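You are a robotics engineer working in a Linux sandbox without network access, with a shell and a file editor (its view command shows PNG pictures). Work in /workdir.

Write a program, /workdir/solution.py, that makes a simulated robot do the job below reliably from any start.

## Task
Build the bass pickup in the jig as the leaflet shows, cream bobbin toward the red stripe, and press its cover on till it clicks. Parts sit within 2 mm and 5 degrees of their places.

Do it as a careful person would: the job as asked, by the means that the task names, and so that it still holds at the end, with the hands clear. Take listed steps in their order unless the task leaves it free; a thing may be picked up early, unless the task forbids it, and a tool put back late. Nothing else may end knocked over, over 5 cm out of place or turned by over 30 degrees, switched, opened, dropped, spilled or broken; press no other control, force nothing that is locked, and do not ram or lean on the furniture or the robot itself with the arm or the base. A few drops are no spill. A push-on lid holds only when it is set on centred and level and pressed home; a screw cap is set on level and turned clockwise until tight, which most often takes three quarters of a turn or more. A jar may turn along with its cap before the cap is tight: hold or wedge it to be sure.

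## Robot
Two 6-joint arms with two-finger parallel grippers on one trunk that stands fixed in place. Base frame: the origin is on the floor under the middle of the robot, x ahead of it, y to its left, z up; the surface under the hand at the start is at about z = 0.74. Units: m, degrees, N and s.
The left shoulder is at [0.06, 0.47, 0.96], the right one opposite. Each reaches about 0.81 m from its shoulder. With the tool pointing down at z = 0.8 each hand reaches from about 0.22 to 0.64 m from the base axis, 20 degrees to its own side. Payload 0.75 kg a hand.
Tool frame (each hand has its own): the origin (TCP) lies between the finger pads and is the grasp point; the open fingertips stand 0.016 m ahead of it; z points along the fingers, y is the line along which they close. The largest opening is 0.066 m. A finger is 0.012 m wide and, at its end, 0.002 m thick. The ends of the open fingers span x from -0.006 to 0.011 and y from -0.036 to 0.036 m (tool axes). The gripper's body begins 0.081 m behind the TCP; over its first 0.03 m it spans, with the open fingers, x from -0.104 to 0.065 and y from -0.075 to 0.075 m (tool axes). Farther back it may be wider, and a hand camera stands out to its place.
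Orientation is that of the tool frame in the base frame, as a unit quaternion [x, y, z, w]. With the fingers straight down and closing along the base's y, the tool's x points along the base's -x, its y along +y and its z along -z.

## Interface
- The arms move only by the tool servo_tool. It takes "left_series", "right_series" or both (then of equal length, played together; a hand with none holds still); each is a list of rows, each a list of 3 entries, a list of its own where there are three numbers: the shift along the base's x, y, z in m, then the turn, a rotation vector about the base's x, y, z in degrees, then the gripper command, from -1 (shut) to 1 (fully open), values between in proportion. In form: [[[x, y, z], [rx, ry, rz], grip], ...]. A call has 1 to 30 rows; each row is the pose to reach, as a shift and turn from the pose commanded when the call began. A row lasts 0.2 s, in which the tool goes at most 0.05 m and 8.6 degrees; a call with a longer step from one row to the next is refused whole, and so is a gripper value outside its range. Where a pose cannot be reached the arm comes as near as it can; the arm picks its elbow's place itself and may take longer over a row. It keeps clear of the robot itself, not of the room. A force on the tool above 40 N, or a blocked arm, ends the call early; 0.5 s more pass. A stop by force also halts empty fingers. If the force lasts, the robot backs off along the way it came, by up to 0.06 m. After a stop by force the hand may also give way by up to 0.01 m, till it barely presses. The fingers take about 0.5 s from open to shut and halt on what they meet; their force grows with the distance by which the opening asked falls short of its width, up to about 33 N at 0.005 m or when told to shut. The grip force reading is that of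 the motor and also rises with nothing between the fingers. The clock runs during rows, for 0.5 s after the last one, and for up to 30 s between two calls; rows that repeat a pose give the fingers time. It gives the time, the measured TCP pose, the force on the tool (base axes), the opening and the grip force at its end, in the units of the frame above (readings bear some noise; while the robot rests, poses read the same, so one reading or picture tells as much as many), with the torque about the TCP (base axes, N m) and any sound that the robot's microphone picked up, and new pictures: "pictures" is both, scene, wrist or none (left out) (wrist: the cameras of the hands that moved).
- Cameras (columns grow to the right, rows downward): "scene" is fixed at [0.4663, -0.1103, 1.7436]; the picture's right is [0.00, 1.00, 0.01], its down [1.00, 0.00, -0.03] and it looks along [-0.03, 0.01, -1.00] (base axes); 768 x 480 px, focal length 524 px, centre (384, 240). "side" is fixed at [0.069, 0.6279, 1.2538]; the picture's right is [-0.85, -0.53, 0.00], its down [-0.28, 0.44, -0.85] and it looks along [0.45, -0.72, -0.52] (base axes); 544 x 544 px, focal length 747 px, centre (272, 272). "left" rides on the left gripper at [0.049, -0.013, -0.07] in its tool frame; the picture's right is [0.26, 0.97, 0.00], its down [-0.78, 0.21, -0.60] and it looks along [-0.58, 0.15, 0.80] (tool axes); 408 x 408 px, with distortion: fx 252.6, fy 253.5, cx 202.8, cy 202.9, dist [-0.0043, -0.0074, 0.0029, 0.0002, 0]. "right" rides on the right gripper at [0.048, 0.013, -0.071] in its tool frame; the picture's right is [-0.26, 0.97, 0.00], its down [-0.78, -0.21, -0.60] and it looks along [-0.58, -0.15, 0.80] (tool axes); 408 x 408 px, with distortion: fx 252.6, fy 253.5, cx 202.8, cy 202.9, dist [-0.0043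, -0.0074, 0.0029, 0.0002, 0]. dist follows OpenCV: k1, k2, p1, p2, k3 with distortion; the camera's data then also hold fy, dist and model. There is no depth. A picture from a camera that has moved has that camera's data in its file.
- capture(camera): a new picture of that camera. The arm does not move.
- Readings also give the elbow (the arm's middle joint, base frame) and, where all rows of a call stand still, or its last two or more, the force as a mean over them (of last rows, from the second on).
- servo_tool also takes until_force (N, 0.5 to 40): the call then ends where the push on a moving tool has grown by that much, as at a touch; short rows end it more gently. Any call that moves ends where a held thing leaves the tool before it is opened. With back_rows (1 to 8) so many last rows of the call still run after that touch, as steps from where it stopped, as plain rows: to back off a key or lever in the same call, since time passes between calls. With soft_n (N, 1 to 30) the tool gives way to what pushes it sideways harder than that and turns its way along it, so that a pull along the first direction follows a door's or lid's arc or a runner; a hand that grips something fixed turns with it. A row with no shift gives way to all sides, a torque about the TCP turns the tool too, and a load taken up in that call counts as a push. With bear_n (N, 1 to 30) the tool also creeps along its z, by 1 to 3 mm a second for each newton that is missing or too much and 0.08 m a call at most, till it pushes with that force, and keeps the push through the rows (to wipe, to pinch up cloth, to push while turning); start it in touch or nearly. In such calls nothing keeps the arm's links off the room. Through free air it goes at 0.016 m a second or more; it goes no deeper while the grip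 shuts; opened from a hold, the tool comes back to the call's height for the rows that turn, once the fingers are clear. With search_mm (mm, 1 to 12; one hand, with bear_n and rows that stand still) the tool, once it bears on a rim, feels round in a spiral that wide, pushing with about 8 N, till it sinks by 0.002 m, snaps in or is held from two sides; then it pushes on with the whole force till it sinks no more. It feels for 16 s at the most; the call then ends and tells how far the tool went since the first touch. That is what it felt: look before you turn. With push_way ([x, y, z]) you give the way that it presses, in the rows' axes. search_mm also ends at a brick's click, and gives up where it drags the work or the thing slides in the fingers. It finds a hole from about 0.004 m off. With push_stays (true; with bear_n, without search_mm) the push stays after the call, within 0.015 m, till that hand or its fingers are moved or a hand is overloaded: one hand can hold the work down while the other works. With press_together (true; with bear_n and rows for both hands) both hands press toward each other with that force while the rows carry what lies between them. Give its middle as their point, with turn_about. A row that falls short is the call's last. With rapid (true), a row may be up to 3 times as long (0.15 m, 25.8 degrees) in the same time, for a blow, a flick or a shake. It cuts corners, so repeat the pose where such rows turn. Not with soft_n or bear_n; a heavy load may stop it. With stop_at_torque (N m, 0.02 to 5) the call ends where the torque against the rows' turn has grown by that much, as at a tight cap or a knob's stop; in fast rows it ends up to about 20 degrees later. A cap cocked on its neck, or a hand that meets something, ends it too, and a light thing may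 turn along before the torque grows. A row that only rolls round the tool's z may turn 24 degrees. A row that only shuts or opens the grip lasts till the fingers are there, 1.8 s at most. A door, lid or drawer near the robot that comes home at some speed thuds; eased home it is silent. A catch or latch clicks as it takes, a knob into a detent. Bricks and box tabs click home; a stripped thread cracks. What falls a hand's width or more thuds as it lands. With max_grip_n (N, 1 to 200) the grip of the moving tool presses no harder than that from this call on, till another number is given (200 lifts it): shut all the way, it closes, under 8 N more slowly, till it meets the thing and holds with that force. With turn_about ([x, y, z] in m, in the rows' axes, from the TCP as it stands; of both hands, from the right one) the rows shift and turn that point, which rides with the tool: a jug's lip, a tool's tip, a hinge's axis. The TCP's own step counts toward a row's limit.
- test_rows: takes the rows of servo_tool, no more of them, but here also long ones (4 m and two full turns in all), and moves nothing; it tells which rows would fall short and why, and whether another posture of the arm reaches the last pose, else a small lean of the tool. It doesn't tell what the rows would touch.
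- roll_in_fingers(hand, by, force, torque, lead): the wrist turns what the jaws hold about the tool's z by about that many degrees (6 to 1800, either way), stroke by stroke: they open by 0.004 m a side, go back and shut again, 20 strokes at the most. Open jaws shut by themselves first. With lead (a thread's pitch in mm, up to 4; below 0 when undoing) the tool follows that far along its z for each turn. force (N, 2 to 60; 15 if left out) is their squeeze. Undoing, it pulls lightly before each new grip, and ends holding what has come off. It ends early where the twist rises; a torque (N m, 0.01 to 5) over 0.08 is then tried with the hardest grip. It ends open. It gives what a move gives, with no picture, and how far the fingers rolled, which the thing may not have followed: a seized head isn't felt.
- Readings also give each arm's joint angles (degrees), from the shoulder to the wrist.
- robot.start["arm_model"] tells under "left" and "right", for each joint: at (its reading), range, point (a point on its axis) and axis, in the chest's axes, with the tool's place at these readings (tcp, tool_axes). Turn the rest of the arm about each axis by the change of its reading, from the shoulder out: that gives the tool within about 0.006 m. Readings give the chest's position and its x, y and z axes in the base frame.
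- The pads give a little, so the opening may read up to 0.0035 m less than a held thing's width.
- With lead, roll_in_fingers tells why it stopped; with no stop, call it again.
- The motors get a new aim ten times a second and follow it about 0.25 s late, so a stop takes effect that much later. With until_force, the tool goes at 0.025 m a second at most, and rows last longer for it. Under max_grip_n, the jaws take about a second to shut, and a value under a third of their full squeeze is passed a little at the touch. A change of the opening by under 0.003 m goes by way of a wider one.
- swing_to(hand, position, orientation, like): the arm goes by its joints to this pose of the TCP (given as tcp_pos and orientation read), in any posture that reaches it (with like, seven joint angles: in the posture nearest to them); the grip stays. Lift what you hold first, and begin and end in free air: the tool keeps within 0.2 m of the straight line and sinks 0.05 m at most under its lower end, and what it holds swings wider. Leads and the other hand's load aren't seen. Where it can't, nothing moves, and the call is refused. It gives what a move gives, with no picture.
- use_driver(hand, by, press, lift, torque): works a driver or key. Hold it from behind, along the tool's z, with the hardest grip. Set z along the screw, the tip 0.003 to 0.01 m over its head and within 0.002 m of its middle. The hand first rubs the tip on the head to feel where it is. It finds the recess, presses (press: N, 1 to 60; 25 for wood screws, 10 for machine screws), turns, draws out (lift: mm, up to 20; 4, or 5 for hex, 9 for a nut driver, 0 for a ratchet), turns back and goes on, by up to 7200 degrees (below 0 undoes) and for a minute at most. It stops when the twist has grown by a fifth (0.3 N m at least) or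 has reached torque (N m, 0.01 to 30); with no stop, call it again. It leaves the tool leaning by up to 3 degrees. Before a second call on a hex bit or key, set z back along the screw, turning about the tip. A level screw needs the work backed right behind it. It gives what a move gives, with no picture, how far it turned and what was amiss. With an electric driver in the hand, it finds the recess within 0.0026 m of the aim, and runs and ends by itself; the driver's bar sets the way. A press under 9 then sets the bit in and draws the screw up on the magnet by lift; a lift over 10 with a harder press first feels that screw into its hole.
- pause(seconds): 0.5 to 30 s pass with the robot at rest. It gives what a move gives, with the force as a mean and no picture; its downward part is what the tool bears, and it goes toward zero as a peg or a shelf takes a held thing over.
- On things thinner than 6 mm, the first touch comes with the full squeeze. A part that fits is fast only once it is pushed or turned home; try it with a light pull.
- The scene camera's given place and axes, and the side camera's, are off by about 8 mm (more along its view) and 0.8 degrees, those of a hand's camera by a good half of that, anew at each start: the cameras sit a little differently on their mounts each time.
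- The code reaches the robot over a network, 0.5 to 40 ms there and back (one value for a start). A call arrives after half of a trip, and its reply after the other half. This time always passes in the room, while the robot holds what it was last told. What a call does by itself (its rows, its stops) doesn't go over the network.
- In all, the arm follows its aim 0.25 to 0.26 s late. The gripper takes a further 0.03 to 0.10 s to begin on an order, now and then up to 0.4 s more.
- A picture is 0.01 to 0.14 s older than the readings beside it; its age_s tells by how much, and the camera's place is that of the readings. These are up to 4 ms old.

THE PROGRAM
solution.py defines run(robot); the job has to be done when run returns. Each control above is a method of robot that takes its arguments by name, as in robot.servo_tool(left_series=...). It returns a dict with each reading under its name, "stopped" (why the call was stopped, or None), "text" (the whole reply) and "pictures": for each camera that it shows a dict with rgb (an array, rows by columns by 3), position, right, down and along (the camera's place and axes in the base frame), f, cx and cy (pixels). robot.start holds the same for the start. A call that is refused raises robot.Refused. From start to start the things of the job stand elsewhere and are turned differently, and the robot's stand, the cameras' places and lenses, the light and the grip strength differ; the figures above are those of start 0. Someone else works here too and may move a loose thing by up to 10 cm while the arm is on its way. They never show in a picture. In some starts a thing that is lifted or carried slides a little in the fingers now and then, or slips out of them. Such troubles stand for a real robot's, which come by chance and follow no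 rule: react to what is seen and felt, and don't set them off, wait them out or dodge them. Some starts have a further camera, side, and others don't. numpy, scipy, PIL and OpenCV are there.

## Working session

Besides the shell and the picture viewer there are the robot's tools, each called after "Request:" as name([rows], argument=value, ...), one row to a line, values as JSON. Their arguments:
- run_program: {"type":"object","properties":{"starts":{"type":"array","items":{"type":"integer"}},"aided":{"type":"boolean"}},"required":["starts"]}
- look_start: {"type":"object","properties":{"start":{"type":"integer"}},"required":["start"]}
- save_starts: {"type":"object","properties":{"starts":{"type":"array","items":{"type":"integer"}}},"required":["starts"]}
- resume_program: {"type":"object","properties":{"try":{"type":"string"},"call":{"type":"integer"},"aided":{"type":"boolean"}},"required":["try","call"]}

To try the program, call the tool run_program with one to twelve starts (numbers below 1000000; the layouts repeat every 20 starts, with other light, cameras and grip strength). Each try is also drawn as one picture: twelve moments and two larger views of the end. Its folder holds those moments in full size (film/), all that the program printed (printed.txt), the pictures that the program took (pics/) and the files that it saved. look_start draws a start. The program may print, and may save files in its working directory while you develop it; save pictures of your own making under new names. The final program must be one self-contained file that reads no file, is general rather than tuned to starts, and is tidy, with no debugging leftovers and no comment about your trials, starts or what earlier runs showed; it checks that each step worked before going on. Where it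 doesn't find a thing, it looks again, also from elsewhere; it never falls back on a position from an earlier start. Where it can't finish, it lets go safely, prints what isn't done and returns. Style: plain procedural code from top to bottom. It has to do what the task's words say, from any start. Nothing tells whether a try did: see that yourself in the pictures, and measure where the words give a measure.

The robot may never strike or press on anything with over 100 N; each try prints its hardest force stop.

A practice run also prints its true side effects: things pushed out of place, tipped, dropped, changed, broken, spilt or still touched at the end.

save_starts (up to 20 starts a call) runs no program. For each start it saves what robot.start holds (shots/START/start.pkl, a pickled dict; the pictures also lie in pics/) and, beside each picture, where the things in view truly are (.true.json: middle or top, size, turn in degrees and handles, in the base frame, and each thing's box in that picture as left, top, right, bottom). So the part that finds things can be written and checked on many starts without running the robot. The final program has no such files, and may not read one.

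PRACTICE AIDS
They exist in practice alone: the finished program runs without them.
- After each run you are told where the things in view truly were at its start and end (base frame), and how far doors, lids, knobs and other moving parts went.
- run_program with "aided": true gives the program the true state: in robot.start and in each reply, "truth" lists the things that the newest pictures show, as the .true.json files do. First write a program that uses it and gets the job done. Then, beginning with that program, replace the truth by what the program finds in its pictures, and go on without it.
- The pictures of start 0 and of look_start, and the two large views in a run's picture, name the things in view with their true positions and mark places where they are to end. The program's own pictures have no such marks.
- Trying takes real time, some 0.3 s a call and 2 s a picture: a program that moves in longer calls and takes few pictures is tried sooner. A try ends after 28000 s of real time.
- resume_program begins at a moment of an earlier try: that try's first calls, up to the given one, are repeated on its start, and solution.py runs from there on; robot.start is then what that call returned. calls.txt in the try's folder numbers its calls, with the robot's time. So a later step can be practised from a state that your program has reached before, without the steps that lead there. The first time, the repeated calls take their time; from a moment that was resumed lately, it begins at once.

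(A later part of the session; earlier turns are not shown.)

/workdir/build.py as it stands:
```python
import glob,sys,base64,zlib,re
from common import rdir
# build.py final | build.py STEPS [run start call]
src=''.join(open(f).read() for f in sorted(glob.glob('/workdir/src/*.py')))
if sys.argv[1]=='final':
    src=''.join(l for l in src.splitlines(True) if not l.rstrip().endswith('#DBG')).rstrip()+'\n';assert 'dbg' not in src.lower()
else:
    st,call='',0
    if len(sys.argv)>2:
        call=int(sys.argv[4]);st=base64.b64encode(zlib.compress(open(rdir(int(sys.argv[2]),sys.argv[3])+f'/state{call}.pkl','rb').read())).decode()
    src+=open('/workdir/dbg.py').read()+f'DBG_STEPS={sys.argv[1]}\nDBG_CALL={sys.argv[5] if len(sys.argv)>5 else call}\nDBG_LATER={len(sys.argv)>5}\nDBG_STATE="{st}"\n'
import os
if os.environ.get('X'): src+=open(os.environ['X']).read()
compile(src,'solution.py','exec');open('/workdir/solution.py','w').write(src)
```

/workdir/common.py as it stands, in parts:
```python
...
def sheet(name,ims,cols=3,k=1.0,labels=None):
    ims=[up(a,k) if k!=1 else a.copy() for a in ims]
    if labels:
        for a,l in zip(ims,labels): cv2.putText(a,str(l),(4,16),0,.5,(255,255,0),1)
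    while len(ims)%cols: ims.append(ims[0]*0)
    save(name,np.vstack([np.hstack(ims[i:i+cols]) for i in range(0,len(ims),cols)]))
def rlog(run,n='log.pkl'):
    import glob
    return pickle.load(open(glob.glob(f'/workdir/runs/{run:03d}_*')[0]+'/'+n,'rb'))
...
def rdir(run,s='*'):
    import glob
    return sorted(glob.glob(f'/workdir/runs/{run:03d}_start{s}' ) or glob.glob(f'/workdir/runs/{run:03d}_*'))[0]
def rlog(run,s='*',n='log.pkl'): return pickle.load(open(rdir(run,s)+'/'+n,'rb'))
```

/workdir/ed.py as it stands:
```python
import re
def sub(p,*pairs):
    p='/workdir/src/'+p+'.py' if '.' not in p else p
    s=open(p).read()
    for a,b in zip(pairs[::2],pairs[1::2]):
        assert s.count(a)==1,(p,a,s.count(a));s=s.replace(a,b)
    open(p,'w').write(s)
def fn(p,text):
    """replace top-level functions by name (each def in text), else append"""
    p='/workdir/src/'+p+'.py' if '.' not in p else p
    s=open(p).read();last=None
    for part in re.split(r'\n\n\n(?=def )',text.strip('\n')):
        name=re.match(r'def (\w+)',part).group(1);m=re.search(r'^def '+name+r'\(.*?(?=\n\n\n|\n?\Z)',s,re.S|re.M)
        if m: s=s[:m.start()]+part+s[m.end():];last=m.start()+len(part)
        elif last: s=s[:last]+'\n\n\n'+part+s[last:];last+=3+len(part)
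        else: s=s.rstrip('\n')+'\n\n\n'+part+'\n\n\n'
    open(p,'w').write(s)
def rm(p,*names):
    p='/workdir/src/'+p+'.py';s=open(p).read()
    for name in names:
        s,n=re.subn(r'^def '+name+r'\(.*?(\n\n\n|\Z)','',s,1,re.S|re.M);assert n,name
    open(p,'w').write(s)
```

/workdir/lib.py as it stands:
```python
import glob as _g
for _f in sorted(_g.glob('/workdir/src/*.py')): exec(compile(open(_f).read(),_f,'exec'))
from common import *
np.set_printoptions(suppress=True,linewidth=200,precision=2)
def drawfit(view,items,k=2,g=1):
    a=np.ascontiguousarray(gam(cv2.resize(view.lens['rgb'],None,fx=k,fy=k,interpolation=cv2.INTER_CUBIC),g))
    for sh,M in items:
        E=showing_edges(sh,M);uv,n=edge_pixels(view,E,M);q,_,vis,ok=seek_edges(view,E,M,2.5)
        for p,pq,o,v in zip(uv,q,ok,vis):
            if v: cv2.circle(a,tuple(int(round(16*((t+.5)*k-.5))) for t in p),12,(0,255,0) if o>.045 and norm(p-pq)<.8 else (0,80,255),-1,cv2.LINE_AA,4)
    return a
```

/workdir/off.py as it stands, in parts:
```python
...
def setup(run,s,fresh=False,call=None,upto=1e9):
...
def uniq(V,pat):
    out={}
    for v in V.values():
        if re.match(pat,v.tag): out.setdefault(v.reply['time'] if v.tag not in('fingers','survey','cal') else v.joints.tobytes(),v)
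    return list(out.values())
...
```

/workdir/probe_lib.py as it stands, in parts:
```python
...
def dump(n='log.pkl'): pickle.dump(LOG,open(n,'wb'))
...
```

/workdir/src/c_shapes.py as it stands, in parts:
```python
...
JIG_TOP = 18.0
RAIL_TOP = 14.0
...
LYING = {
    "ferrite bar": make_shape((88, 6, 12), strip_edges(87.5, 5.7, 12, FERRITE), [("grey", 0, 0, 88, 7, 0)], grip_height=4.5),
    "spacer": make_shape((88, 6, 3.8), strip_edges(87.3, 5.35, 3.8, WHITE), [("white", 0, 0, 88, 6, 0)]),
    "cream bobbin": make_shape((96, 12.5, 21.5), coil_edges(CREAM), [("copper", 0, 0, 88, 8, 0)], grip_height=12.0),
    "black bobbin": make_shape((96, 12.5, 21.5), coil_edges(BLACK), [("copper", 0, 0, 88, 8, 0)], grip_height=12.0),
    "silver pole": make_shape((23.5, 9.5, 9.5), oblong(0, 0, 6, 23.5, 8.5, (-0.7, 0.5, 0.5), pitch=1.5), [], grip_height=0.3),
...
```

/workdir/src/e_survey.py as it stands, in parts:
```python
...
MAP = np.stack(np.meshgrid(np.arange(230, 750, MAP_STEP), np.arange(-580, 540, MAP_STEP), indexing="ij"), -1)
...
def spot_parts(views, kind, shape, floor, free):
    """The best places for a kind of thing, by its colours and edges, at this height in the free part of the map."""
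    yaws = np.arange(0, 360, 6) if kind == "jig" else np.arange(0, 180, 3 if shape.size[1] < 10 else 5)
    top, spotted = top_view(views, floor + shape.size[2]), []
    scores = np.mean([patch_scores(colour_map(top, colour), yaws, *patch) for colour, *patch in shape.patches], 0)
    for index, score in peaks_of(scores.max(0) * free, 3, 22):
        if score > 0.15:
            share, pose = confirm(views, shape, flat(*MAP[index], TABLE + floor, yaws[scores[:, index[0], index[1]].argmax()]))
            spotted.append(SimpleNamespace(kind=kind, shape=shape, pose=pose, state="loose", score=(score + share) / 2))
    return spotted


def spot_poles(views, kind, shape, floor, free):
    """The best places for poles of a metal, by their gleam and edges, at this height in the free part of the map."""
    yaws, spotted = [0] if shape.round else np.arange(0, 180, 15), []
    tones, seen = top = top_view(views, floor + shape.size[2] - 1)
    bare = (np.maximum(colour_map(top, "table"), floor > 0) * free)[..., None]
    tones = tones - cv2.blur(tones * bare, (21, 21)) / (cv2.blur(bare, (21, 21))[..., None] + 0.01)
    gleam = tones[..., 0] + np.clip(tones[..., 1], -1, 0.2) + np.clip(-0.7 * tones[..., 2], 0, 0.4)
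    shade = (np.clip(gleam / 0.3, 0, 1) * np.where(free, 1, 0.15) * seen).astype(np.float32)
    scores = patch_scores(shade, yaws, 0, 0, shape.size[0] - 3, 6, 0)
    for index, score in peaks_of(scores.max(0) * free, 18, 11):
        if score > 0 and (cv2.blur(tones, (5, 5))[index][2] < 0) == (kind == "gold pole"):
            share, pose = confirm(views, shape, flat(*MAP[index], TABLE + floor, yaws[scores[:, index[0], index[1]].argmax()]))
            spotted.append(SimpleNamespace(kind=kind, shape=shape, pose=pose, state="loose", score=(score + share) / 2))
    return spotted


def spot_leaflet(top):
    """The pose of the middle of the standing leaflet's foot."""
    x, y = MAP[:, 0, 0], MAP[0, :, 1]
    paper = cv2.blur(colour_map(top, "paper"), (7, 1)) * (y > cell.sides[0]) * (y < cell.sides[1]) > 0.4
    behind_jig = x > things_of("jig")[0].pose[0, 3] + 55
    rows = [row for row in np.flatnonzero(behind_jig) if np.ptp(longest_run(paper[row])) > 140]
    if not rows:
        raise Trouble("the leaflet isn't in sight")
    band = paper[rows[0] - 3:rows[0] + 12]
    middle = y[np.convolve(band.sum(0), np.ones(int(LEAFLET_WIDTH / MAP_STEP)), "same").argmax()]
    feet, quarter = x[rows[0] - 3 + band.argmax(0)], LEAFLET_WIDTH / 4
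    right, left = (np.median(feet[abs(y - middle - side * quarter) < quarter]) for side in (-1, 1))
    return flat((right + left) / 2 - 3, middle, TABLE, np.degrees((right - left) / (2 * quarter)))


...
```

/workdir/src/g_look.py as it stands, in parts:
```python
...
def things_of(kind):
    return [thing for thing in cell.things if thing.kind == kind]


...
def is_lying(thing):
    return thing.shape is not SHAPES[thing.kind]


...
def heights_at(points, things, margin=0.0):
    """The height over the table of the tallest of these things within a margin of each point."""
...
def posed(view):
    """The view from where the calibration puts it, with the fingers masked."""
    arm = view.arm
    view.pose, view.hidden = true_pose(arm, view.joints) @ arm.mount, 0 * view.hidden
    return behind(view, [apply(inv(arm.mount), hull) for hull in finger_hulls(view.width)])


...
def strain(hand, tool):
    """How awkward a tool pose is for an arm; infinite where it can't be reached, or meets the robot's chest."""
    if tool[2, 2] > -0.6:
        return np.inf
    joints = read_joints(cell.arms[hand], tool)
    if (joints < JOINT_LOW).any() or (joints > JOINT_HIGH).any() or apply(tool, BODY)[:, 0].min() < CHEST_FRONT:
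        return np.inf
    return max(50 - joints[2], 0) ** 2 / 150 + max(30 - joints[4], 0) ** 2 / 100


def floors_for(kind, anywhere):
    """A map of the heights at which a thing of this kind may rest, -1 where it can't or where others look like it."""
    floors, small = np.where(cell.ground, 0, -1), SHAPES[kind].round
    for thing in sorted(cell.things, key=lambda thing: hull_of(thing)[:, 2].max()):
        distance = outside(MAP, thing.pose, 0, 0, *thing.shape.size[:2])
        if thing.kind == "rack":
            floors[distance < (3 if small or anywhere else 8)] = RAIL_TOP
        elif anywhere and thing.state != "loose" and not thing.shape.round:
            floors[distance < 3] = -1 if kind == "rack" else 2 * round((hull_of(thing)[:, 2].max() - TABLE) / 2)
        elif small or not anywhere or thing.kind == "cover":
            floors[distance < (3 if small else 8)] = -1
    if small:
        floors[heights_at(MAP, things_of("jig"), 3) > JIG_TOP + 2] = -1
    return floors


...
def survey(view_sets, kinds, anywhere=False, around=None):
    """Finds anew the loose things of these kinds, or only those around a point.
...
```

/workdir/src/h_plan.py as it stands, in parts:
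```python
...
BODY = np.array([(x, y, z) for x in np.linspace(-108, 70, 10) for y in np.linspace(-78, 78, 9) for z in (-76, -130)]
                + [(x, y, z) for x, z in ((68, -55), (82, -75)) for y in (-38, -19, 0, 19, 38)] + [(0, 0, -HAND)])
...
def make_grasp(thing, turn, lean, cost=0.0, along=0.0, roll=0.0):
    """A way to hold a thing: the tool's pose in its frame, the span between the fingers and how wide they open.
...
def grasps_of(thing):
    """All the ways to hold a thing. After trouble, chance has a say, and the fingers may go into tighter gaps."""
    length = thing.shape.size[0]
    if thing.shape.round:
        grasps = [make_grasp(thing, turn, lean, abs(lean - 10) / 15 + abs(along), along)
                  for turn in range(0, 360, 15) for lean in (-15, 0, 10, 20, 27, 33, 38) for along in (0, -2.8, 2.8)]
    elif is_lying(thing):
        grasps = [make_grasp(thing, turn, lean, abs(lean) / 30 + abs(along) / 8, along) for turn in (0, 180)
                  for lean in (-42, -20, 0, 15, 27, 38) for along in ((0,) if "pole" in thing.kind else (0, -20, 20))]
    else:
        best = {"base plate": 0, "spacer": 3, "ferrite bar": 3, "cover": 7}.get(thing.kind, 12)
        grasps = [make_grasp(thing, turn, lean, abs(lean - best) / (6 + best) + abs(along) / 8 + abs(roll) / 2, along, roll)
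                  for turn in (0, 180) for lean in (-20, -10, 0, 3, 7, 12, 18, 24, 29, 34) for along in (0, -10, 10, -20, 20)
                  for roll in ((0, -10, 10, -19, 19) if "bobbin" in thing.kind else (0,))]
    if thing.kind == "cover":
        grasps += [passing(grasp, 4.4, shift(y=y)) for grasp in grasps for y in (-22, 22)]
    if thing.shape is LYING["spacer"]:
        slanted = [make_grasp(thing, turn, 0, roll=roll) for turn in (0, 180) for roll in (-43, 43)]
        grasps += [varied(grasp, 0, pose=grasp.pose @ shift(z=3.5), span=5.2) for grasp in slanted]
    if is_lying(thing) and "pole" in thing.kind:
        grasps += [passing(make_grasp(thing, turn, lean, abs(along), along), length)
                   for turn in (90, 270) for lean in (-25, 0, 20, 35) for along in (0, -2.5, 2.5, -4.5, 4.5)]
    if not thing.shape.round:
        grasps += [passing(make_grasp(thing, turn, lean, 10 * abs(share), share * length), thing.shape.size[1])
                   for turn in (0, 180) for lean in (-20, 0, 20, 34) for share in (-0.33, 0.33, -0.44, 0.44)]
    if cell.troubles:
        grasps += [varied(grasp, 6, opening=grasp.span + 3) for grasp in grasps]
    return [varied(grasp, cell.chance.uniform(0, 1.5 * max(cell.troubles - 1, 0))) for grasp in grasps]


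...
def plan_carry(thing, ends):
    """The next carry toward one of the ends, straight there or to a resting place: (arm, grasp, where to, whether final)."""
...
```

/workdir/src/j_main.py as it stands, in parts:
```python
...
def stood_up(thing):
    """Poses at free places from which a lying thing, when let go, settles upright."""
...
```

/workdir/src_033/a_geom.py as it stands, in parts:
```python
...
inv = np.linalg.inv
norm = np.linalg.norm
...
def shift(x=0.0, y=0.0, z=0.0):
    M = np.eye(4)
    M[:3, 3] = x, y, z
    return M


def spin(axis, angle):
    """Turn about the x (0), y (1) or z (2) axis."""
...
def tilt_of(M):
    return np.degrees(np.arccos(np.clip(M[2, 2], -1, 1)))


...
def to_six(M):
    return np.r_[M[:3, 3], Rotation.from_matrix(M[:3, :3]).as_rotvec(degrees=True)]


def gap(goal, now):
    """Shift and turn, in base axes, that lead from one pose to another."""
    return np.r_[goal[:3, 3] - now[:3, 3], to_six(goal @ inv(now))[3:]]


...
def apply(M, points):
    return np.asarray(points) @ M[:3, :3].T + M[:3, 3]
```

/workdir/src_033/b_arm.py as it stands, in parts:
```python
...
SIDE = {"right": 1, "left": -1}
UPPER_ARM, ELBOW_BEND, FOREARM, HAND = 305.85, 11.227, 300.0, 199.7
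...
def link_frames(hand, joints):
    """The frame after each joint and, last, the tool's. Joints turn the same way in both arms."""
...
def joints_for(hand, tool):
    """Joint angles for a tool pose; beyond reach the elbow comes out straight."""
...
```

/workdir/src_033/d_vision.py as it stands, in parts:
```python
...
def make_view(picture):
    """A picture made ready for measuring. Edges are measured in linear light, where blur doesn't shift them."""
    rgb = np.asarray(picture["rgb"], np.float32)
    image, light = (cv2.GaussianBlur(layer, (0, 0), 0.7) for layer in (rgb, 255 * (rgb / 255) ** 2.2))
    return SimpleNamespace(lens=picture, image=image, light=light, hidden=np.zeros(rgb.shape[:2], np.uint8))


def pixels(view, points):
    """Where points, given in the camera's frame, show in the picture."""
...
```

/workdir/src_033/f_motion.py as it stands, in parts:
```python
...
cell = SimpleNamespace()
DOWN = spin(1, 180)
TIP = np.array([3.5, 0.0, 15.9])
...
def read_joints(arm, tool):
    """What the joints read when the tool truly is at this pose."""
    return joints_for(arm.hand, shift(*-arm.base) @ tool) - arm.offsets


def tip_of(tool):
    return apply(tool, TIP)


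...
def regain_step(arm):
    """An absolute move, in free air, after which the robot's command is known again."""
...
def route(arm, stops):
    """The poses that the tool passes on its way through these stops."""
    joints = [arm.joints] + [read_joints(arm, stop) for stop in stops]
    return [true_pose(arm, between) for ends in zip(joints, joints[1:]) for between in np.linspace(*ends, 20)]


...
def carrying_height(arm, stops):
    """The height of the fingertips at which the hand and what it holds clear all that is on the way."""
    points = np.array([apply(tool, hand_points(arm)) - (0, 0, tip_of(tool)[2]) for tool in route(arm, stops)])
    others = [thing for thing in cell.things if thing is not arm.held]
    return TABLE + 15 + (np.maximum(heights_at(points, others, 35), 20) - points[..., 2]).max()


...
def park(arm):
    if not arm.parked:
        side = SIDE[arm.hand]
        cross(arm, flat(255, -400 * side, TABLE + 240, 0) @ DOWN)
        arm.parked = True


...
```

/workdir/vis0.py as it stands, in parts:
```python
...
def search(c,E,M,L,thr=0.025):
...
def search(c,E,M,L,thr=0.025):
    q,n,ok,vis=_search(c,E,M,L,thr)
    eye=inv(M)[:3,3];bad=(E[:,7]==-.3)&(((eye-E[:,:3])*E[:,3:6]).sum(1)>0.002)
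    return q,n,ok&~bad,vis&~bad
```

```bash
cd /workdir && cat > t67.py <<'E'
from sv import *
import glob,pickle
out=[]
for d in sorted(glob.glob('runs/02[6-9]_start*')+glob.glob('runs/03[035]_start*')):
    if not re.search('L(silv|gold)',open(d+'/log.txt').read()): continue
    run,s=int(d[5:8]),d[14:]
    for n,tag,lens,pose,hid,items,tr in rlog(run,s,'views.pkl'):
        if tag.startswith('locate') and 'pole' in tag and not items[0][2]:
            out.append((run,s,n,tag,lens,pose,hid,items[0][3]))
pickle.dump(out,open('lying.pkl','wb'))
ims=[];labs=[]
for run,s,n,tag,lens,pose,hid,M in out:
    v=make_view(lens);u=(pixels(v,apply(M,(0,0,5)))*2).astype(int);im=np.pad(drawfit(v,[(LYING[tag[7:]],M)],2,1),((100,100),(100,100),(0,0)))
    ims.append(im[u[1]:u[1]+200,u[0]:u[0]+200]);labs.append(f'{run} {s} {n}')
sheet('a',ims,7,1,labs)
E
rm -f v/a.png; python t67.py
```

```text
(no output)
```

View /workdir/v/a.png

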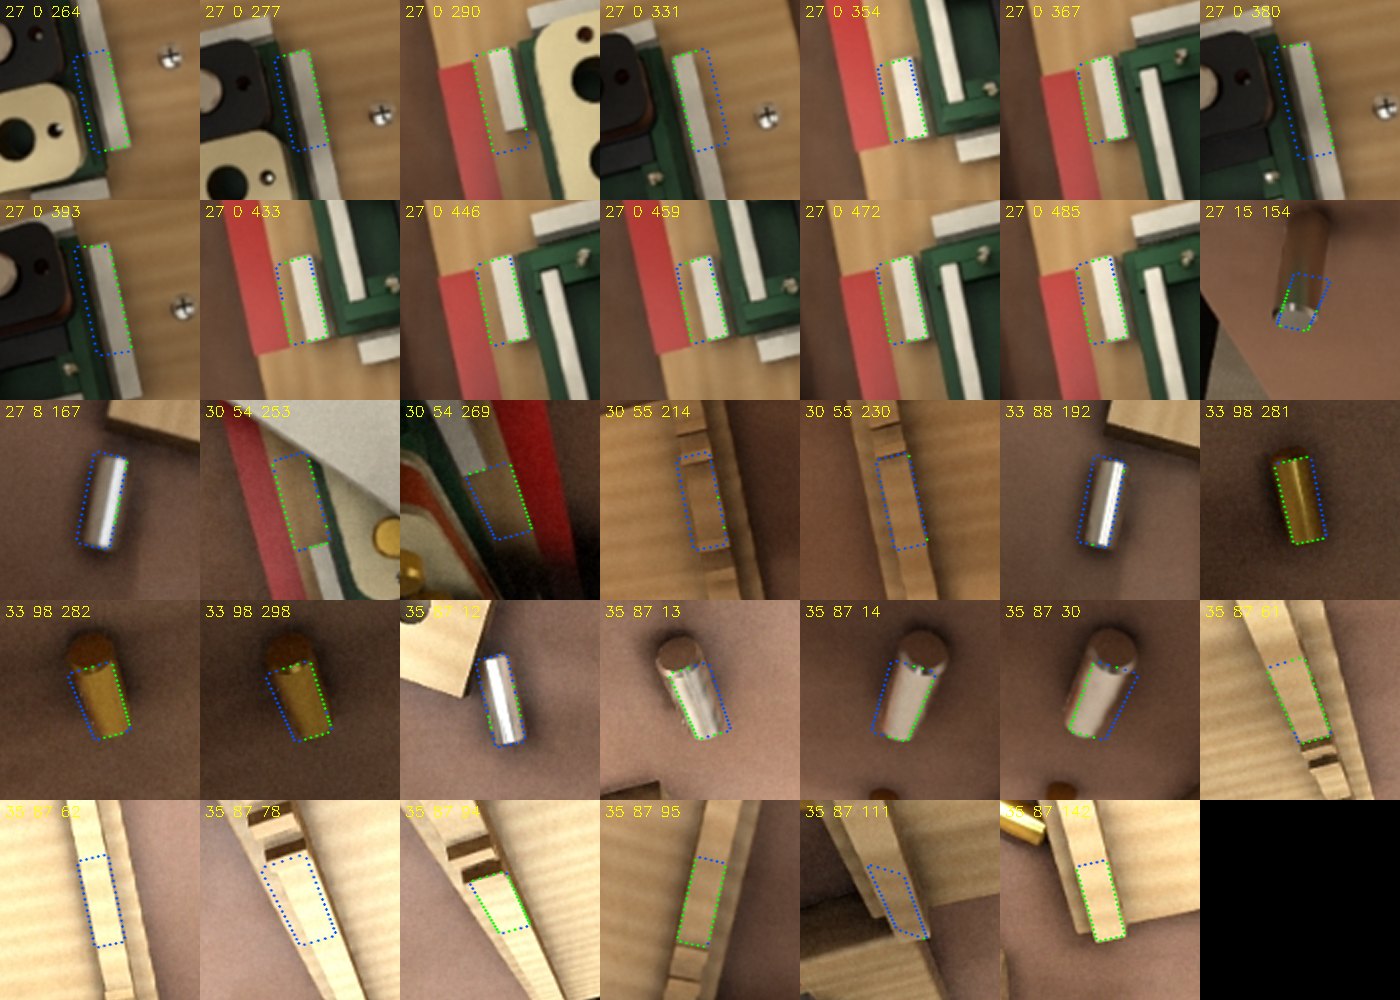

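```bash
cd /workdir && cat > t68.py <<'E'
from off import *
V=setup(35,87,call=737,upto=0)
t=[t for t in cell.things if is_lying(t)][0]
arm,g,end,f=plan_carry(t,stood_up(t))
arm.tool=shift(z=15)@t.pose@g.pose;arm.joints=read_joints(arm,arm.tool);arm.held=t;arm.hold=inv(g.pose)
goal=shift(z=25)@end@g.pose
for T in route(arm,[goal])[::2]+[goal]:
    j=read_joints(arm,T);F=link_frames(arm.hand,j);B=apply(T,BODY)
    print(j.round(),tip_of(T).round(),'wrist',F[4][:3,3].round(),B[B[:,0].argmin()].round(),round(tilt_of(T@DOWN)))
E
python t68.py; grep -h "robot's body" runs/0[23]*/log.txt | cut -c1-170
```

```text
[  45.   38.  105.   75.   29. -120.] [360. -50. 759.] wrist [ 350. -178.  920.] [ 282. -161.  783.] 42
[  48.   39.  102.   61.   31. -116.] [333. -42. 750.] wrist [ 342. -156.  922.] [245. -27. 888.] 38
[  51.   40.  100.   48.   34. -112.] [311. -40. 740.] wrist [ 332. -134.  924.] [213. -33. 872.] 32
[  54.   41.   97.   34.   36. -108.] [297. -43. 731.] wrist [ 321. -112.  926.] [189. -42. 854.] 25
[  57.   42.   94.   21.   38. -104.] [292. -48. 723.] wrist [307. -91. 929.] [173. -55. 836.] 18
[  60.   43.   92.    7.   40. -100.] [295. -52. 719.] wrist [293. -71. 931.] [165. -67. 819.] 10
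[ 63.  44.  89.  -7.  42. -95.] [305. -52. 719.] wrist [277. -52. 934.] [164. -81. 857.] 4
[ 66.  45.  86. -20.  45. -91.] [320. -46. 726.] wrist [259. -33. 936.] [164. -85. 844.] 11
[ 68.  45.  84. -34.  47. -87.] [338. -34. 740.] wrist [240. -15. 939.] [169. -86. 833.] 21
[ 71.  46.  81. -47.  49. -83.] [354. -13. 763.] wrist [219.   1. 942.] [178. -82. 825.] 32
[ 73.  47.  79. -54.  50. -81.] [361.  -0. 777.] wrist [208.   9. 944.] [183.  39. 823.] 38
[750 t974] TEXT None ["right hand out of reach, approached as far as the arm can: row 19 (row 19: the arm would meet the robot's body; short by 0.013 m and 7.0 degrees)"]
[1092 t1480] TEXT None ["right hand out of reach, approached as far as the arm can: row 17 (row 17: the arm would meet the robot's body; short by 0.007 m and 1.0 degrees)
```

```bash
cd /workdir && cat > x_chest.py <<'E'
import re
def get_bearings():
    arm=cell.arms['right'];park(cell.arms['left']);regain_step(arm)
    for z in (900,945,1010):
      for yaw in (0,180):
        out=[]
        for y in (-400,-300,-220,-150,-80,0,60):
            R=spin(1,-40)@spin(2,yaw*.6)@DOWN
            xs=np.arange(300,150,-6)
            ways=[gap(shift(x,y,z)@R@shift(z=HAND),arm.command) for x in xs]
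            t=cell.robot.test_rows(right_series=[[(w[:3]/1000).tolist(),w[3:].tolist(),1.0] for w in ways])['text']
            m=re.search(r"rows? (\d+)[^:;()]*: the arm would meet",t)
            out.append(int(xs[int(m[1])-1]) if m else 0)
            if z==945 and y==0 and not yaw: print(t[:500])
        print(z,yaw,out)
E
X=x_chest.py python build.py 0
```

```text
(no output)
```

Request:
resume_program(try="033_start87", call=1)

```text
start 87: the program ran to its end; ended at 8 s after 46 calls; force stops 0; side effects: none; picture: runs/036_start87/film.png
truly, at the start (base frame, m): pickup base plate middle [0.394, -0.363, 0.762], turned -80.0 degrees; ferrite bar middle [0.455, -0.352, 0.757], turned -80.0 degrees; spacer strip middle [0.49, -0.346, 0.757], turned -80.0 degrees; spacer strip middle [0.52, -0.341, 0.757], turned -80.0 degrees; cream bobbin middle [0.644, 0.172, 0.746], turned 56.0 degrees; gold pole piece middle [0.435, -0.046, 0.752], turned -76.0 degrees; gold pole piece middle [0.392, 0.185, 0.752], turned 57.0 degrees; gold pole piece middle [0.536, 0.13, 0.752], turned -138.0 degrees; gold pole piece middle [0.558, -0.268, 0.752], turned -23.0 degrees; gold pole piece middle [0.525, 0.034, 0.752], turned 128.0 degrees; black bobbin middle [0.429, -0.221, 0.746], turned 89.0 degrees; silver pole piece middle [0.348, 0.159, 0.752], turned -19.0 degrees; silver pole piece middle [0.559, -0.031, 0.752], turned -33.0 degrees; silver pole piece middle [0.436, -0.1, 0.752], turned 66.0 degrees; silver pole piece middle [0.384, -0.113, 0.752], turned -131.0 degrees; silver pole piece middle [0.483, -0.028, 0.752], turned -69.0 degrees
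truly, at the end (base frame, m): pickup base plate middle [0.394, -0.363, 0.762], turned -80.0 degrees; ferrite bar middle [0.455, -0.352, 0.757], turned -80.0 degrees; spacer strip middle [0.49, -0.346, 0.757], turned -80.0 degrees; spacer strip middle [0.52, -0.341, 0.757], turned -80.0 degrees; cream bobbin middle [0.644, 0.172, 0.746], turned 56.0 degrees; gold pole piece middle [0.435, -0.046, 0.752], turned -76.0 degrees; gold pole piece middle [0.392, 0.185, 0.752], turned 57.0 degrees; gold pole piece middle [0.536, 0.13, 0.752], turned -138.0 degrees; gold pole piece middle [0.558, -0.268, 0.752], turned -23.0 degrees; gold pole piece middle [0.525, 0.034, 0.752], turned 128.0 degrees; black bobbin middle [0.429, -0.221, 0.746], turned 89.0 degrees; silver pole piece middle [0.348, 0.159, 0.752], turned -19.0 degrees; silver pole piece middle [0.559, -0.031, 0.752], turned -33.0 degrees; silver pole piece middle [0.436, -0.1, 0.752], turned 66.0 degrees; silver pole piece middle [0.384, -0.113, 0.752], turned -131.0 degrees; silver pole piece middle [0.483, -0.028, 0.752], turned -69.0 degrees
900 0 [0, 162, 168, 168, 168, 168, 162]
900 180 [168, 168, 168, 168, 168, 168, 168]
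every row is in reach
945 0 [0, 0, 0, 0, 0, 0, 0]
945 180 [168, 168, 168, 168, 168, 168, 168]
1010 0 [0, 0, 0, 0, 0, 0, 0]
1010 180 [0, 0, 0, 0, 0, 0, 0]
The pickup is built, and its cover has clicked on.
```

```bash
cd /workdir && cat > x_chest.py <<'E'
import re
def get_bearings():
    arm=cell.arms['right'];park(cell.arms['left']);regain_step(arm)
    for z in (750,790,830):
      for y in (-200,-50):
        out=[]
        for yaw in (-60,0,45,90,135,180,225):
            R=spin(2,yaw)@DOWN@shift(*-TIP)
            xs=np.arange(360,180,-6)
            ways=[gap(shift(x,y,z)@R,arm.command) for x in xs]
            t=cell.robot.test_rows(right_series=[[(w[:3]/1000).tolist(),w[3:].tolist(),1.0] for w in ways])['text']
            m=re.search(r"rows? (\d+)[^:;()]*: the arm would meet",t)
            x=int(xs[int(m[1])-1]) if m else 0
            out.append((x,int(apply(shift(x,y,z)@R,BODY)[:,0].min())) if m else 0)
        print(z,y,out)
    raise SystemExit
E
X=x_chest.py python build.py 0; cat >> t68.py <<'E'
print(arm.offsets,arm.base,carrying_height(arm,[goal]))
E
python t68.py | tail -1; sed -n '121,124p' runs/035_start87/calls.txt | cut -c1-200; grep -n "^750\|^ *750" runs/035_start87/calls.txt | cut -c1-300
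```

```text
[-1.92  0.    0.24  5.54  0.59  2.83] [ 1.69 -2.96  1.67] 787.3670397785124
121 238.2 s servo_tool
122 238.9 s servo_tool
123 239.6 s servo_tool
124 240.3 s servo_tool
750:750 974.5 s servo_tool
```

Request:
resume_program(try="033_start87", call=1)

```text
start 87: the program ran to its end; ended at 6 s after 45 calls; force stops 0; side effects: none; picture: runs/037_start87/film.png
truly, at the start (base frame, m): pickup base plate middle [0.394, -0.363, 0.762], turned -80.0 degrees; ferrite bar middle [0.455, -0.352, 0.757], turned -80.0 degrees; spacer strip middle [0.49, -0.346, 0.757], turned -80.0 degrees; spacer strip middle [0.52, -0.341, 0.757], turned -80.0 degrees; cream bobbin middle [0.644, 0.172, 0.746], turned 56.0 degrees; gold pole piece middle [0.435, -0.046, 0.752], turned -76.0 degrees; gold pole piece middle [0.392, 0.185, 0.752], turned 57.0 degrees; gold pole piece middle [0.536, 0.13, 0.752], turned -138.0 degrees; gold pole piece middle [0.558, -0.268, 0.752], turned -23.0 degrees; gold pole piece middle [0.525, 0.034, 0.752], turned 128.0 degrees; black bobbin middle [0.429, -0.221, 0.746], turned 89.0 degrees; silver pole piece middle [0.348, 0.159, 0.752], turned -19.0 degrees; silver pole piece middle [0.559, -0.031, 0.752], turned -33.0 degrees; silver pole piece middle [0.436, -0.1, 0.752], turned 66.0 degrees; silver pole piece middle [0.384, -0.113, 0.752], turned -131.0 degrees; silver pole piece middle [0.483, -0.028, 0.752], turned -69.0 degrees
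truly, at the end (base frame, m): pickup base plate middle [0.394, -0.363, 0.762], turned -80.0 degrees; ferrite bar middle [0.455, -0.352, 0.757], turned -80.0 degrees; spacer strip middle [0.49, -0.346, 0.757], turned -80.0 degrees; spacer strip middle [0.52, -0.341, 0.757], turned -80.0 degrees; cream bobbin middle [0.644, 0.172, 0.746], turned 56.0 degrees; gold pole piece middle [0.435, -0.046, 0.752], turned -76.0 degrees; gold pole piece middle [0.392, 0.185, 0.752], turned 57.0 degrees; gold pole piece middle [0.536, 0.13, 0.752], turned -138.0 degrees; gold pole piece middle [0.558, -0.268, 0.752], turned -23.0 degrees; gold pole piece middle [0.525, 0.034, 0.752], turned 128.0 degrees; black bobbin middle [0.429, -0.221, 0.746], turned 89.0 degrees; silver pole piece middle [0.348, 0.159, 0.752], turned -19.0 degrees; silver pole piece middle [0.559, -0.031, 0.752], turned -33.0 degrees; silver pole piece middle [0.436, -0.1, 0.752], turned 66.0 degrees; silver pole piece middle [0.384, -0.113, 0.752], turned -131.0 degrees; silver pole piece middle [0.483, -0.028, 0.752], turned -69.0 degrees
750 -200 [(234, 133), (204, 125), (234, 131), (234, 156), (234, 100), (204, 92), 0]
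750 -50 [(234, 133), (210, 131), (234, 131), (234, 156), (234, 100), (204, 92), 0]
790 -200 [(228, 127), (186, 107), (222, 119), (228, 150), (228, 94), (192, 80), 0]
790 -50 [(228, 127), (186, 107), (222, 119), (228, 150), (228, 94), (192, 80), 0]
830 -200 [(204, 103), 0, (204, 101), (210, 132), (204, 70), 0, 0]
830 -50 [(204, 103), 0, (204, 101), (210, 132), (204, 70), 0, 0]
```

```bash
cd /workdir && cat > x_chest.py <<'E'
import re
def get_bearings():
    arm=cell.arms['right'];park(cell.arms['left']);regain_step(arm)
    rng=np.random.default_rng(1);out=[]
    Ts=[link_frames('right',np.array(j,float))[-1] for j in ([73,46,79,-54,50,-81],[71,42,80,-47,49,-83],[68,39,83,-34,47,-87],[63,36,88,-7,42,-95])]
    while len(Ts)<150:
        T=shift(0,rng.uniform(-250,60),rng.uniform(742,830))@spin(2,rng.uniform(0,360))@spin(1,rng.uniform(0,52))@spin(2,rng.uniform(0,360))@DOWN@shift(*-TIP)
        T=shift(175-apply(T,BODY)[:,0].min())@T
        if strain('right',shift(1)@T)<9 and strain('right',shift(70)@T)<np.inf: Ts.append(T)
    for T in Ts:
        xs=np.arange(70,-80,-5)
        ways=[gap(shift(x)@T,arm.command) for x in xs]
        try: t=cell.robot.test_rows(right_series=[[(w[:3]/1000).tolist(),w[3:].tolist(),1.0] for w in ways])['text']
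        except cell.robot.Refused: continue
        m=re.search(r"rows? (\d+)[^:;()]*: the arm would meet",t)
        out.append((T,int(xs[int(m[1])-1]) if m else -99))
    print([o[1] for o in out[:4]]);pickle.dump(out,open('chest.pkl','wb'))
    raise SystemExit
E
X=x_chest.py python build.py 0
```

```text
(no output)
```

Request:
resume_program(try="033_start87", call=1)

```text
start 87: the program ran to its end; ended at 8 s after 153 calls; force stops 0; side effects: none; picture: runs/038_start87/film.png
truly, at the start (base frame, m): pickup base plate middle [0.394, -0.363, 0.762], turned -80.0 degrees; ferrite bar middle [0.455, -0.352, 0.757], turned -80.0 degrees; spacer strip middle [0.49, -0.346, 0.757], turned -80.0 degrees; spacer strip middle [0.52, -0.341, 0.757], turned -80.0 degrees; cream bobbin middle [0.644, 0.172, 0.746], turned 56.0 degrees; gold pole piece middle [0.435, -0.046, 0.752], turned -76.0 degrees; gold pole piece middle [0.392, 0.185, 0.752], turned 57.0 degrees; gold pole piece middle [0.536, 0.13, 0.752], turned -138.0 degrees; gold pole piece middle [0.558, -0.268, 0.752], turned -23.0 degrees; gold pole piece middle [0.525, 0.034, 0.752], turned 128.0 degrees; black bobbin middle [0.429, -0.221, 0.746], turned 89.0 degrees; silver pole piece middle [0.348, 0.159, 0.752], turned -19.0 degrees; silver pole piece middle [0.559, -0.031, 0.752], turned -33.0 degrees; silver pole piece middle [0.436, -0.1, 0.752], turned 66.0 degrees; silver pole piece middle [0.384, -0.113, 0.752], turned -131.0 degrees; silver pole piece middle [0.483, -0.028, 0.752], turned -69.0 degrees
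truly, at the end (base frame, m): pickup base plate middle [0.394, -0.363, 0.762], turned -80.0 degrees; ferrite bar middle [0.455, -0.352, 0.757], turned -80.0 degrees; spacer strip middle [0.49, -0.346, 0.757], turned -80.0 degrees; spacer strip middle [0.52, -0.341, 0.757], turned -80.0 degrees; cream bobbin middle [0.644, 0.172, 0.746], turned 56.0 degrees; gold pole piece middle [0.435, -0.046, 0.752], turned -76.0 degrees; gold pole piece middle [0.392, 0.185, 0.752], turned 57.0 degrees; gold pole piece middle [0.536, 0.13, 0.752], turned -138.0 degrees; gold pole piece middle [0.558, -0.268, 0.752], turned -23.0 degrees; gold pole piece middle [0.525, 0.034, 0.752], turned 128.0 degrees; black bobbin middle [0.429, -0.221, 0.746], turned 89.0 degrees; silver pole piece middle [0.348, 0.159, 0.752], turned -19.0 degrees; silver pole piece middle [0.559, -0.031, 0.752], turned -33.0 degrees; silver pole piece middle [0.436, -0.1, 0.752], turned 66.0 degrees; silver pole piece middle [0.384, -0.113, 0.752], turned -131.0 degrees; silver pole piece middle [0.483, -0.028, 0.752], turned -69.0 degrees
[-99, -99, -99, -99]
```

```bash
cd /workdir && cat > t69.py <<'E'
from lib import *
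D=rlog(38,87,'chest.pkl')
print(np.percentile([d[1] for d in D],[10,50,90,100]))
for T,x in sorted(D,key=lambda d:-d[1])[:14]:
    T=shift(x)@T;j=joints_for('right',T);F=link_frames('right',j)
    print(x,j.round(),'tip',tip_of(T).round(),'wr',F[4][:3,3].round(),'mid',apply(T,(0,0,-120)).round(),'-x in tool',-T[0,:3])
E
python t69.py
```

```text
[-99.  -60.  -19.5  25. ]
25 [ 49.  47.  96.  20.  85. 143.] tip [ 195. -199.  744.] wr [ 347. -136.  884.] mid [ 291. -161.  833.] -x in tool [-0.04 -0.71  0.7 ]
20 [ 46.  31. 109.  35.  69. 110.] tip [ 198. -153.  793.] wr [ 335. -181.  957.] mid [ 285. -172.  896.] -x in tool [ 0.02 -0.77  0.64]
15 [ 43.  29. 113.  40.  67. -66.] tip [ 203. -164.  799.] wr [ 339. -208.  961.] mid [ 289. -190.  901.] -x in tool [0.17 0.76 0.63]
10 [ 29.  21. 129.  41.  63.  69.] tip [ 202. -242.  801.] wr [ 331. -317.  957.] mid [ 284. -290.  899.] -x in tool [ 0.16 -0.79  0.6 ]
10 [ 53.  43.  92.  49.  66. -60.] tip [199. -37. 772.] wr [ 335. -100.  926.] mid [285. -76. 869.] -x in tool [0.19 0.75 0.63]
5 [ 50.  38. 103.  36.  62.  99.] tip [ 203. -117.  753.] wr [ 327. -148.  926.] mid [ 282. -138.  862.] -x in tool [ 0.21 -0.79  0.57]
0 [ 56.  41.  94.  13.  82. 141.] tip [ 201. -168.  767.] wr [311. -94. 937.] mid [ 271. -123.  875.] -x in tool [ 0.09 -0.86  0.51]
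0 [ 38.  31. 121.  35.  60. -97.] tip [ 200. -231.  750.] wr [ 332. -259.  918.] mid [ 283. -247.  857.] -x in tool [-0.2   0.76  0.61]
0 [ 47.  26. 117.  66.  54.  71.] tip [205. -76. 822.] wr [ 309. -200.  964.] mid [ 271. -155.  910.] -x in tool [ 0.09 -0.87  0.48]
-5 [ 50.  37. 104.  52.  62. -34.] tip [194. -77. 779.] wr [ 328. -150.  933.] mid [ 279. -122.  876.] -x in tool [0.6  0.52 0.61]
-5 [58. 49. 84. 21. 88. 69.] tip [ 180. -130.  757.] wr [319. -62. 907.] mid [269. -88. 851.] -x in tool [ 0.76 -0.15  0.63]
-10 [ 54.  28. 111.   7.  69. 146.] tip [ 208. -216.  781.] wr [ 286. -154.  972.] mid [ 257. -178.  902.] -x in tool [-0.03 -0.93  0.37]
-15 [ 57.  41. 104.  75.  37.  83.] tip [216.   8. 747.] wr [ 283. -123.  904.] mid [258. -75. 845.] -x in tool [-0.1  -0.94  0.32]
-15 [ 65.  54.  71.   3.  93. -27.] tip [ 217. -119.  744.] wr [284.   2. 910.] mid [259. -42. 848.] -x in tool [-0.11  0.94  0.31]
```

```bash
cd /workdir && cat >> t68.py <<'E'
print(to_six(end).round(),to_six(g.pose@DOWN).round(),{h:(a.parked,a.joints.round()) for h,a in cell.arms.items()})
for n,tag,lens,pose,hid,items,tr in rlog(35,87,'views.pkl'):
    if n==13: print(tr[3]['left_tcp_pos'],tr[3]['right_joint angles'])
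E
python t68.py | tail -2; grep "^\[75[0-3] " runs/035_start87/log.txt | cut -c1-250
```

```text
[ 365.   -0.  751. -116.    0.  138.] [ -8.   0.  18.   0. -42.   0.] {'left': (True, array([-21., -27., 131.,   4.,  75., -19.])), 'right': (False, array([  45.,   38.,  105.,   75.,   29., -120.]))}
[0.2603, 0.407, 0.9814] [45.2, 34.0, 0.0, 105.7, 69.2, 29.4, -114.0]
[750 t974] TEXT None ["right hand out of reach, approached as far as the arm can: row 19 (row 19: the arm would meet the robot's body; short by 0.013 m and 7.0 degrees)"]
[750 t974] TROUBLE the right arm fell short
```

```bash
cd /workdir && cat > x_chest.py <<'E'
_play=play
def play(arm,poses,**o):
    if len(poses)>12 and arm.held:
        for p in poses[-4:]: print(joints_for(arm.hand,p).round(1),tip_of(p).round())
        ways=[gap(p,arm.command) for p in poses]
        print(cell.robot.test_rows(right_series=[[(w[:3]/1000).tolist(),w[3:].tolist(),-1.0] for w in ways])['text'],[round(norm(w[3:])) for w in ways[-4:]])
        try: _play(arm,poses,**o)
        finally:
            print(arm.joints.round(1),cell.reply['right_elbow'],cell.reply['text'][:160]);raise SystemExit
    _play(arm,poses,**o)
E
X=x_chest.py python build.py 11 35 87 737
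```

```text
(no output)
```

Request:
resume_program(try="035_start87", call=737)

```text
start 87: the program ran to its end; ended at 977 s after 16 calls; force stops 0; side effects: hb silver2 is still touched; picture: runs/039_start87/film.png
truly, at the start (base frame, m): pickup base plate middle [0.394, -0.363, 0.762], turned -80.0 degrees; ferrite bar middle [0.455, -0.352, 0.757], turned -80.0 degrees; spacer strip middle [0.49, -0.346, 0.757], turned -80.0 degrees; spacer strip middle [0.52, -0.341, 0.757], turned -80.0 degrees; cream bobbin middle [0.644, 0.172, 0.746], turned 56.0 degrees; gold pole piece middle [0.435, -0.046, 0.752], turned -76.0 degrees; gold pole piece middle [0.392, 0.185, 0.752], turned 57.0 degrees; gold pole piece middle [0.536, 0.13, 0.752], turned -138.0 degrees; gold pole piece middle [0.558, -0.268, 0.752], turned -23.0 degrees; gold pole piece middle [0.525, 0.034, 0.752], turned 128.0 degrees; black bobbin middle [0.429, -0.221, 0.746], turned 89.0 degrees; silver pole piece middle [0.348, 0.159, 0.752], turned -19.0 degrees; silver pole piece middle [0.559, -0.031, 0.752], turned -33.0 degrees; silver pole piece middle [0.436, -0.1, 0.752], turned 66.0 degrees; silver pole piece middle [0.384, -0.113, 0.752], turned -131.0 degrees; silver pole piece middle [0.483, -0.028, 0.752], turned -69.0 degrees
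truly, at the end (base frame, m): pickup base plate middle [0.527, -0.139, 0.766], turned -90.0 degrees; spacer strip middle [0.508, -0.14, 0.763], turned 90.0 degrees; cream bobbin middle [0.515, -0.139, 0.773], turned -90.0 degrees; gold pole piece middle [0.435, -0.046, 0.752], turned -76.0 degrees; gold pole piece middle [0.392, 0.185, 0.752], turned 57.0 degrees; gold pole piece middle [0.536, 0.13, 0.752], turned -138.0 degrees; gold pole piece middle [0.558, -0.268, 0.752], turned -23.0 degrees; gold pole piece middle [0.525, 0.034, 0.752], turned 128.0 degrees; black bobbin middle [0.537, -0.139, 0.773], turned 90.0 degrees; silver pole piece middle [0.537, -0.174, 0.772], turned -93.0 degrees; silver pole piece middle [0.362, -0.001, 0.778], turned -125.0 degrees; silver pole piece middle [0.537, -0.14, 0.772], turned -132.0 degrees; silver pole piece middle [0.537, -0.157, 0.772], turned -172.0 degrees; pickup cover middle [0.586, -0.358, 0.75], turned -91.0 degrees; pole holder middle [0.417, 0.071, 0.746], turned -90.0 degrees; parts rest middle [0.45, -0.353, 0.748], turned -80.0 degrees
[ 71.4  43.1  80.3 -45.2  51.1 -85.7] [350.  10. 802.]
[ 73.   45.3  78.8 -53.3  51.3 -82.4] [355.  25. 804.]
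[ 72.9  44.2  79.4 -53.2  51.  -82.6] [355.  25. 811.]
[ 72.9  46.7  79.1 -54.1  49.9 -81.2] [355.  25. 790.]
right hand would fall short: row 19, 20, 21 (row 19: the arm would meet the robot's body; short by 0.011 m and 6.0 degrees; another posture of the arm reaches the last pose) [108, 114, 114, 114]
[ 72.7  46.8  79.8 -54.1  49.8 -81.4] [0.1369, -0.222, 1.1223] time: 976.6
left_tcp_pos: [0.2601, 0.4068, 0.9814]
left_orientation: [0.023, 0.999, 0.027, 0.015]
left_wrist_force: [-0.9, 0.3, -0.3]
left_moment: [0.01, -0.02,
```

```bash
cd /workdir && python - <<'E'
from ed import *
sub('g_look','''floors[distance < (3 if small or anywhere else 8)] = RAIL_TOP''','''floors[distance < (3 if small or anywhere else 8)] = 6 if small else RAIL_TOP''',
'''        floors[heights_at(MAP, things_of("jig"), 3) > JIG_TOP + 2] = -1
''','''        ridged = things_of("jig") + things_of("rack")
        floors[heights_at(MAP, ridged, 3) > heights_at(MAP, ridged, -5)] = -1
''','''    return max(50 - joints[2], 0) ** 2 / 150 + max(30 - joints[4], 0) ** 2 / 100''',
'''    return np.maximum((SIDE[hand] * joints[0] - 65, 50 - joints[2], 30 - joints[4]), 0) ** 2 @ (1 / 8, 1 / 150, 1 / 100)''')
sub('h_plan','''grasps = [make_grasp(thing, turn, lean, abs(lean) / 30 + abs(along) / 8, along) for turn in (0, 180)''','''grasps = [make_grasp(thing, turn, lean, max(lean / 30, -lean / 9) + abs(along) / 8, along) for turn in (0, 180)''')
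E
cat > t70.py <<'E'
from off import *
import lib,inspect as I
src=open('src/e_survey.py').read();src=src[src.index('def spot_poles'):src.index('def spot_leaflet')].replace('state="loose",','state="loose",tone=cv2.blur(tones,(3,3))[index],a=score,b=share,')
exec(src,vars(lib))
def show(sp):
    for t in sorted(sp,key=lambda t:-t.score)[:N]: print('   ','L' if not t.shape.round else ' ',t.pose[:3,3].round(),np.r_[t.a,t.b],t.tone)
lib.dbg_spotted=show
for run,s,call,a,kind,N in ((35,87,763,15,'silver pole',4),(35,87,816,31,'silver pole',4),(33,98,784,217,'gold pole',7),(33,88,591,0,'silver pole',3)):
    log=open(rdir(run,s)+'/log.txt').read()
    V=setup(run,s,call=call,upto=a+60 if a else 190)
    vs=[v for n,v in V.items() if n>=a and v.tag=='survey'][:12] if a else uniq(V,'survey')[:22]
    print(run,s,kind);survey([[posed(v) for v in vs]],[kind],anywhere=True) if a else (setattr(cell,'things',[t for t in cell.things if t.state!='built']),globals().update(N=8),survey([[posed(v) for v in vs]],[kind],anywhere=True))
    del V,vs
E
python t70.py
```

```text
35 87 silver pole
    L [379. -51. 740.] [0.92 0.81] [0.42 0.18 0.11]
    L [680. 480. 740.] [0.81 0.47] [0.17 0.22 0.14]
    L [ 612. -378.  740.] [0.46 0.71] [0.4  0.15 0.11]
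    L [ 612. -340.  740.] [0.44 0.7 ] [0.39 0.17 0.1 ]
35 87 silver pole
    L [377. -51. 740.] [0.92 0.74] [0.37 0.17 0.1 ]
    L [ 612. -338.  740.] [0.59 0.71] [0.6  0.19 0.13]
    L [ 612. -378.  740.] [0.58 0.7 ] [0.54 0.19 0.13]
    L [ 612. -354.  740.] [0.57 0.71] [0.59 0.19 0.13]
33 98 gold pole
      [499.  94. 740.] [0.98 0.91] [ 0.14  0.02 -0.51]
      [444. 125. 740.] [0.88 0.91] [ 0.51  0.13 -0.36]
      [436. 169. 740.] [0.81 0.91] [ 0.6   0.14 -0.35]
      [287. 188. 740.] [0.73 0.91] [ 0.7   0.16 -0.17]
    L [336. -89. 740.] [0.85 0.56] [ 0.41  0.12 -0.24]
    L [447. -23. 758.] [0.8  0.46] [ 0.13  0.25 -0.06]
    L [448. -59. 758.] [0.79 0.41] [ 0.13  0.25 -0.07]
33 88 silver pole
      [359. -49. 740.] [0.89 0.91] [0.8  0.23 0.17]
      [314. -29. 740.] [0.89 0.91] [0.55 0.22 0.14]
      [456.  57. 740.] [0.85 0.91] [0.81 0.25 0.18]
      [576. 106. 740.] [0.97 0.73] [0.6  0.2  0.12]
    L [402. 214. 740.] [0.99 0.45] [0.55 0.19 0.11]
    L [ 463. -314.  746.] [0.67 0.56] [0.38 0.1  0.16]
    L [ 460. -289.  746.] [0.71 0.5 ] [0.38 0.09 0.14]
    L [ 554. -114.  740.] [0.72 0.39] [ 0.74  0.19 -0.  ]
```

```bash
cd /workdir && python build.py 11 33 87 628
```

```text
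(no output)
```

Request:
resume_program(try="033_start87", call=628)

```text
start 87: the program ran to its end; ended at 1016 s after 161 calls; force stops 0; side effects: none; picture: runs/040_start87/film.png
truly, at the start (base frame, m): pickup base plate middle [0.394, -0.363, 0.762], turned -80.0 degrees; ferrite bar middle [0.455, -0.352, 0.757], turned -80.0 degrees; spacer strip middle [0.49, -0.346, 0.757], turned -80.0 degrees; spacer strip middle [0.52, -0.341, 0.757], turned -80.0 degrees; cream bobbin middle [0.644, 0.172, 0.746], turned 56.0 degrees; gold pole piece middle [0.435, -0.046, 0.752], turned -76.0 degrees; gold pole piece middle [0.392, 0.185, 0.752], turned 57.0 degrees; gold pole piece middle [0.536, 0.13, 0.752], turned -138.0 degrees; gold pole piece middle [0.558, -0.268, 0.752], turned -23.0 degrees; gold pole piece middle [0.525, 0.034, 0.752], turned 128.0 degrees; black bobbin middle [0.429, -0.221, 0.746], turned 89.0 degrees; silver pole piece middle [0.348, 0.159, 0.752], turned -19.0 degrees; silver pole piece middle [0.559, -0.031, 0.752], turned -33.0 degrees; silver pole piece middle [0.436, -0.1, 0.752], turned 66.0 degrees; silver pole piece middle [0.384, -0.113, 0.752], turned -131.0 degrees; silver pole piece middle [0.483, -0.028, 0.752], turned -69.0 degrees
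truly, at the end (base frame, m): pickup base plate middle [0.527, -0.139, 0.766], turned -90.0 degrees; spacer strip middle [0.508, -0.14, 0.763], turned 90.0 degrees; cream bobbin middle [0.515, -0.139, 0.773], turned -90.0 degrees; gold pole piece middle [0.435, -0.046, 0.752], turned -76.0 degrees; gold pole piece middle [0.392, 0.185, 0.752], turned 57.0 degrees; gold pole piece middle [0.536, 0.13, 0.752], turned -138.0 degrees; gold pole piece middle [0.558, -0.268, 0.752], turned -23.0 degrees; gold pole piece middle [0.525, 0.034, 0.752], turned 128.0 degrees; black bobbin middle [0.537, -0.14, 0.773], turned 90.0 degrees; silver pole piece middle [0.537, -0.123, 0.772], turned -23.0 degrees; silver pole piece middle [0.537, -0.173, 0.772], turned -93.0 degrees; silver pole piece middle [0.537, -0.106, 0.772], turned -99.0 degrees; silver pole piece middle [0.537, -0.139, 0.772], turned -132.0 degrees; silver pole piece middle [0.537, -0.156, 0.772], turned -172.0 degrees; pickup cover middle [0.586, -0.358, 0.75], turned -91.0 degrees; parts rest middle [0.45, -0.353, 0.748], turned -80.0 degrees
The pickup is built, and its cover has clicked on.
```

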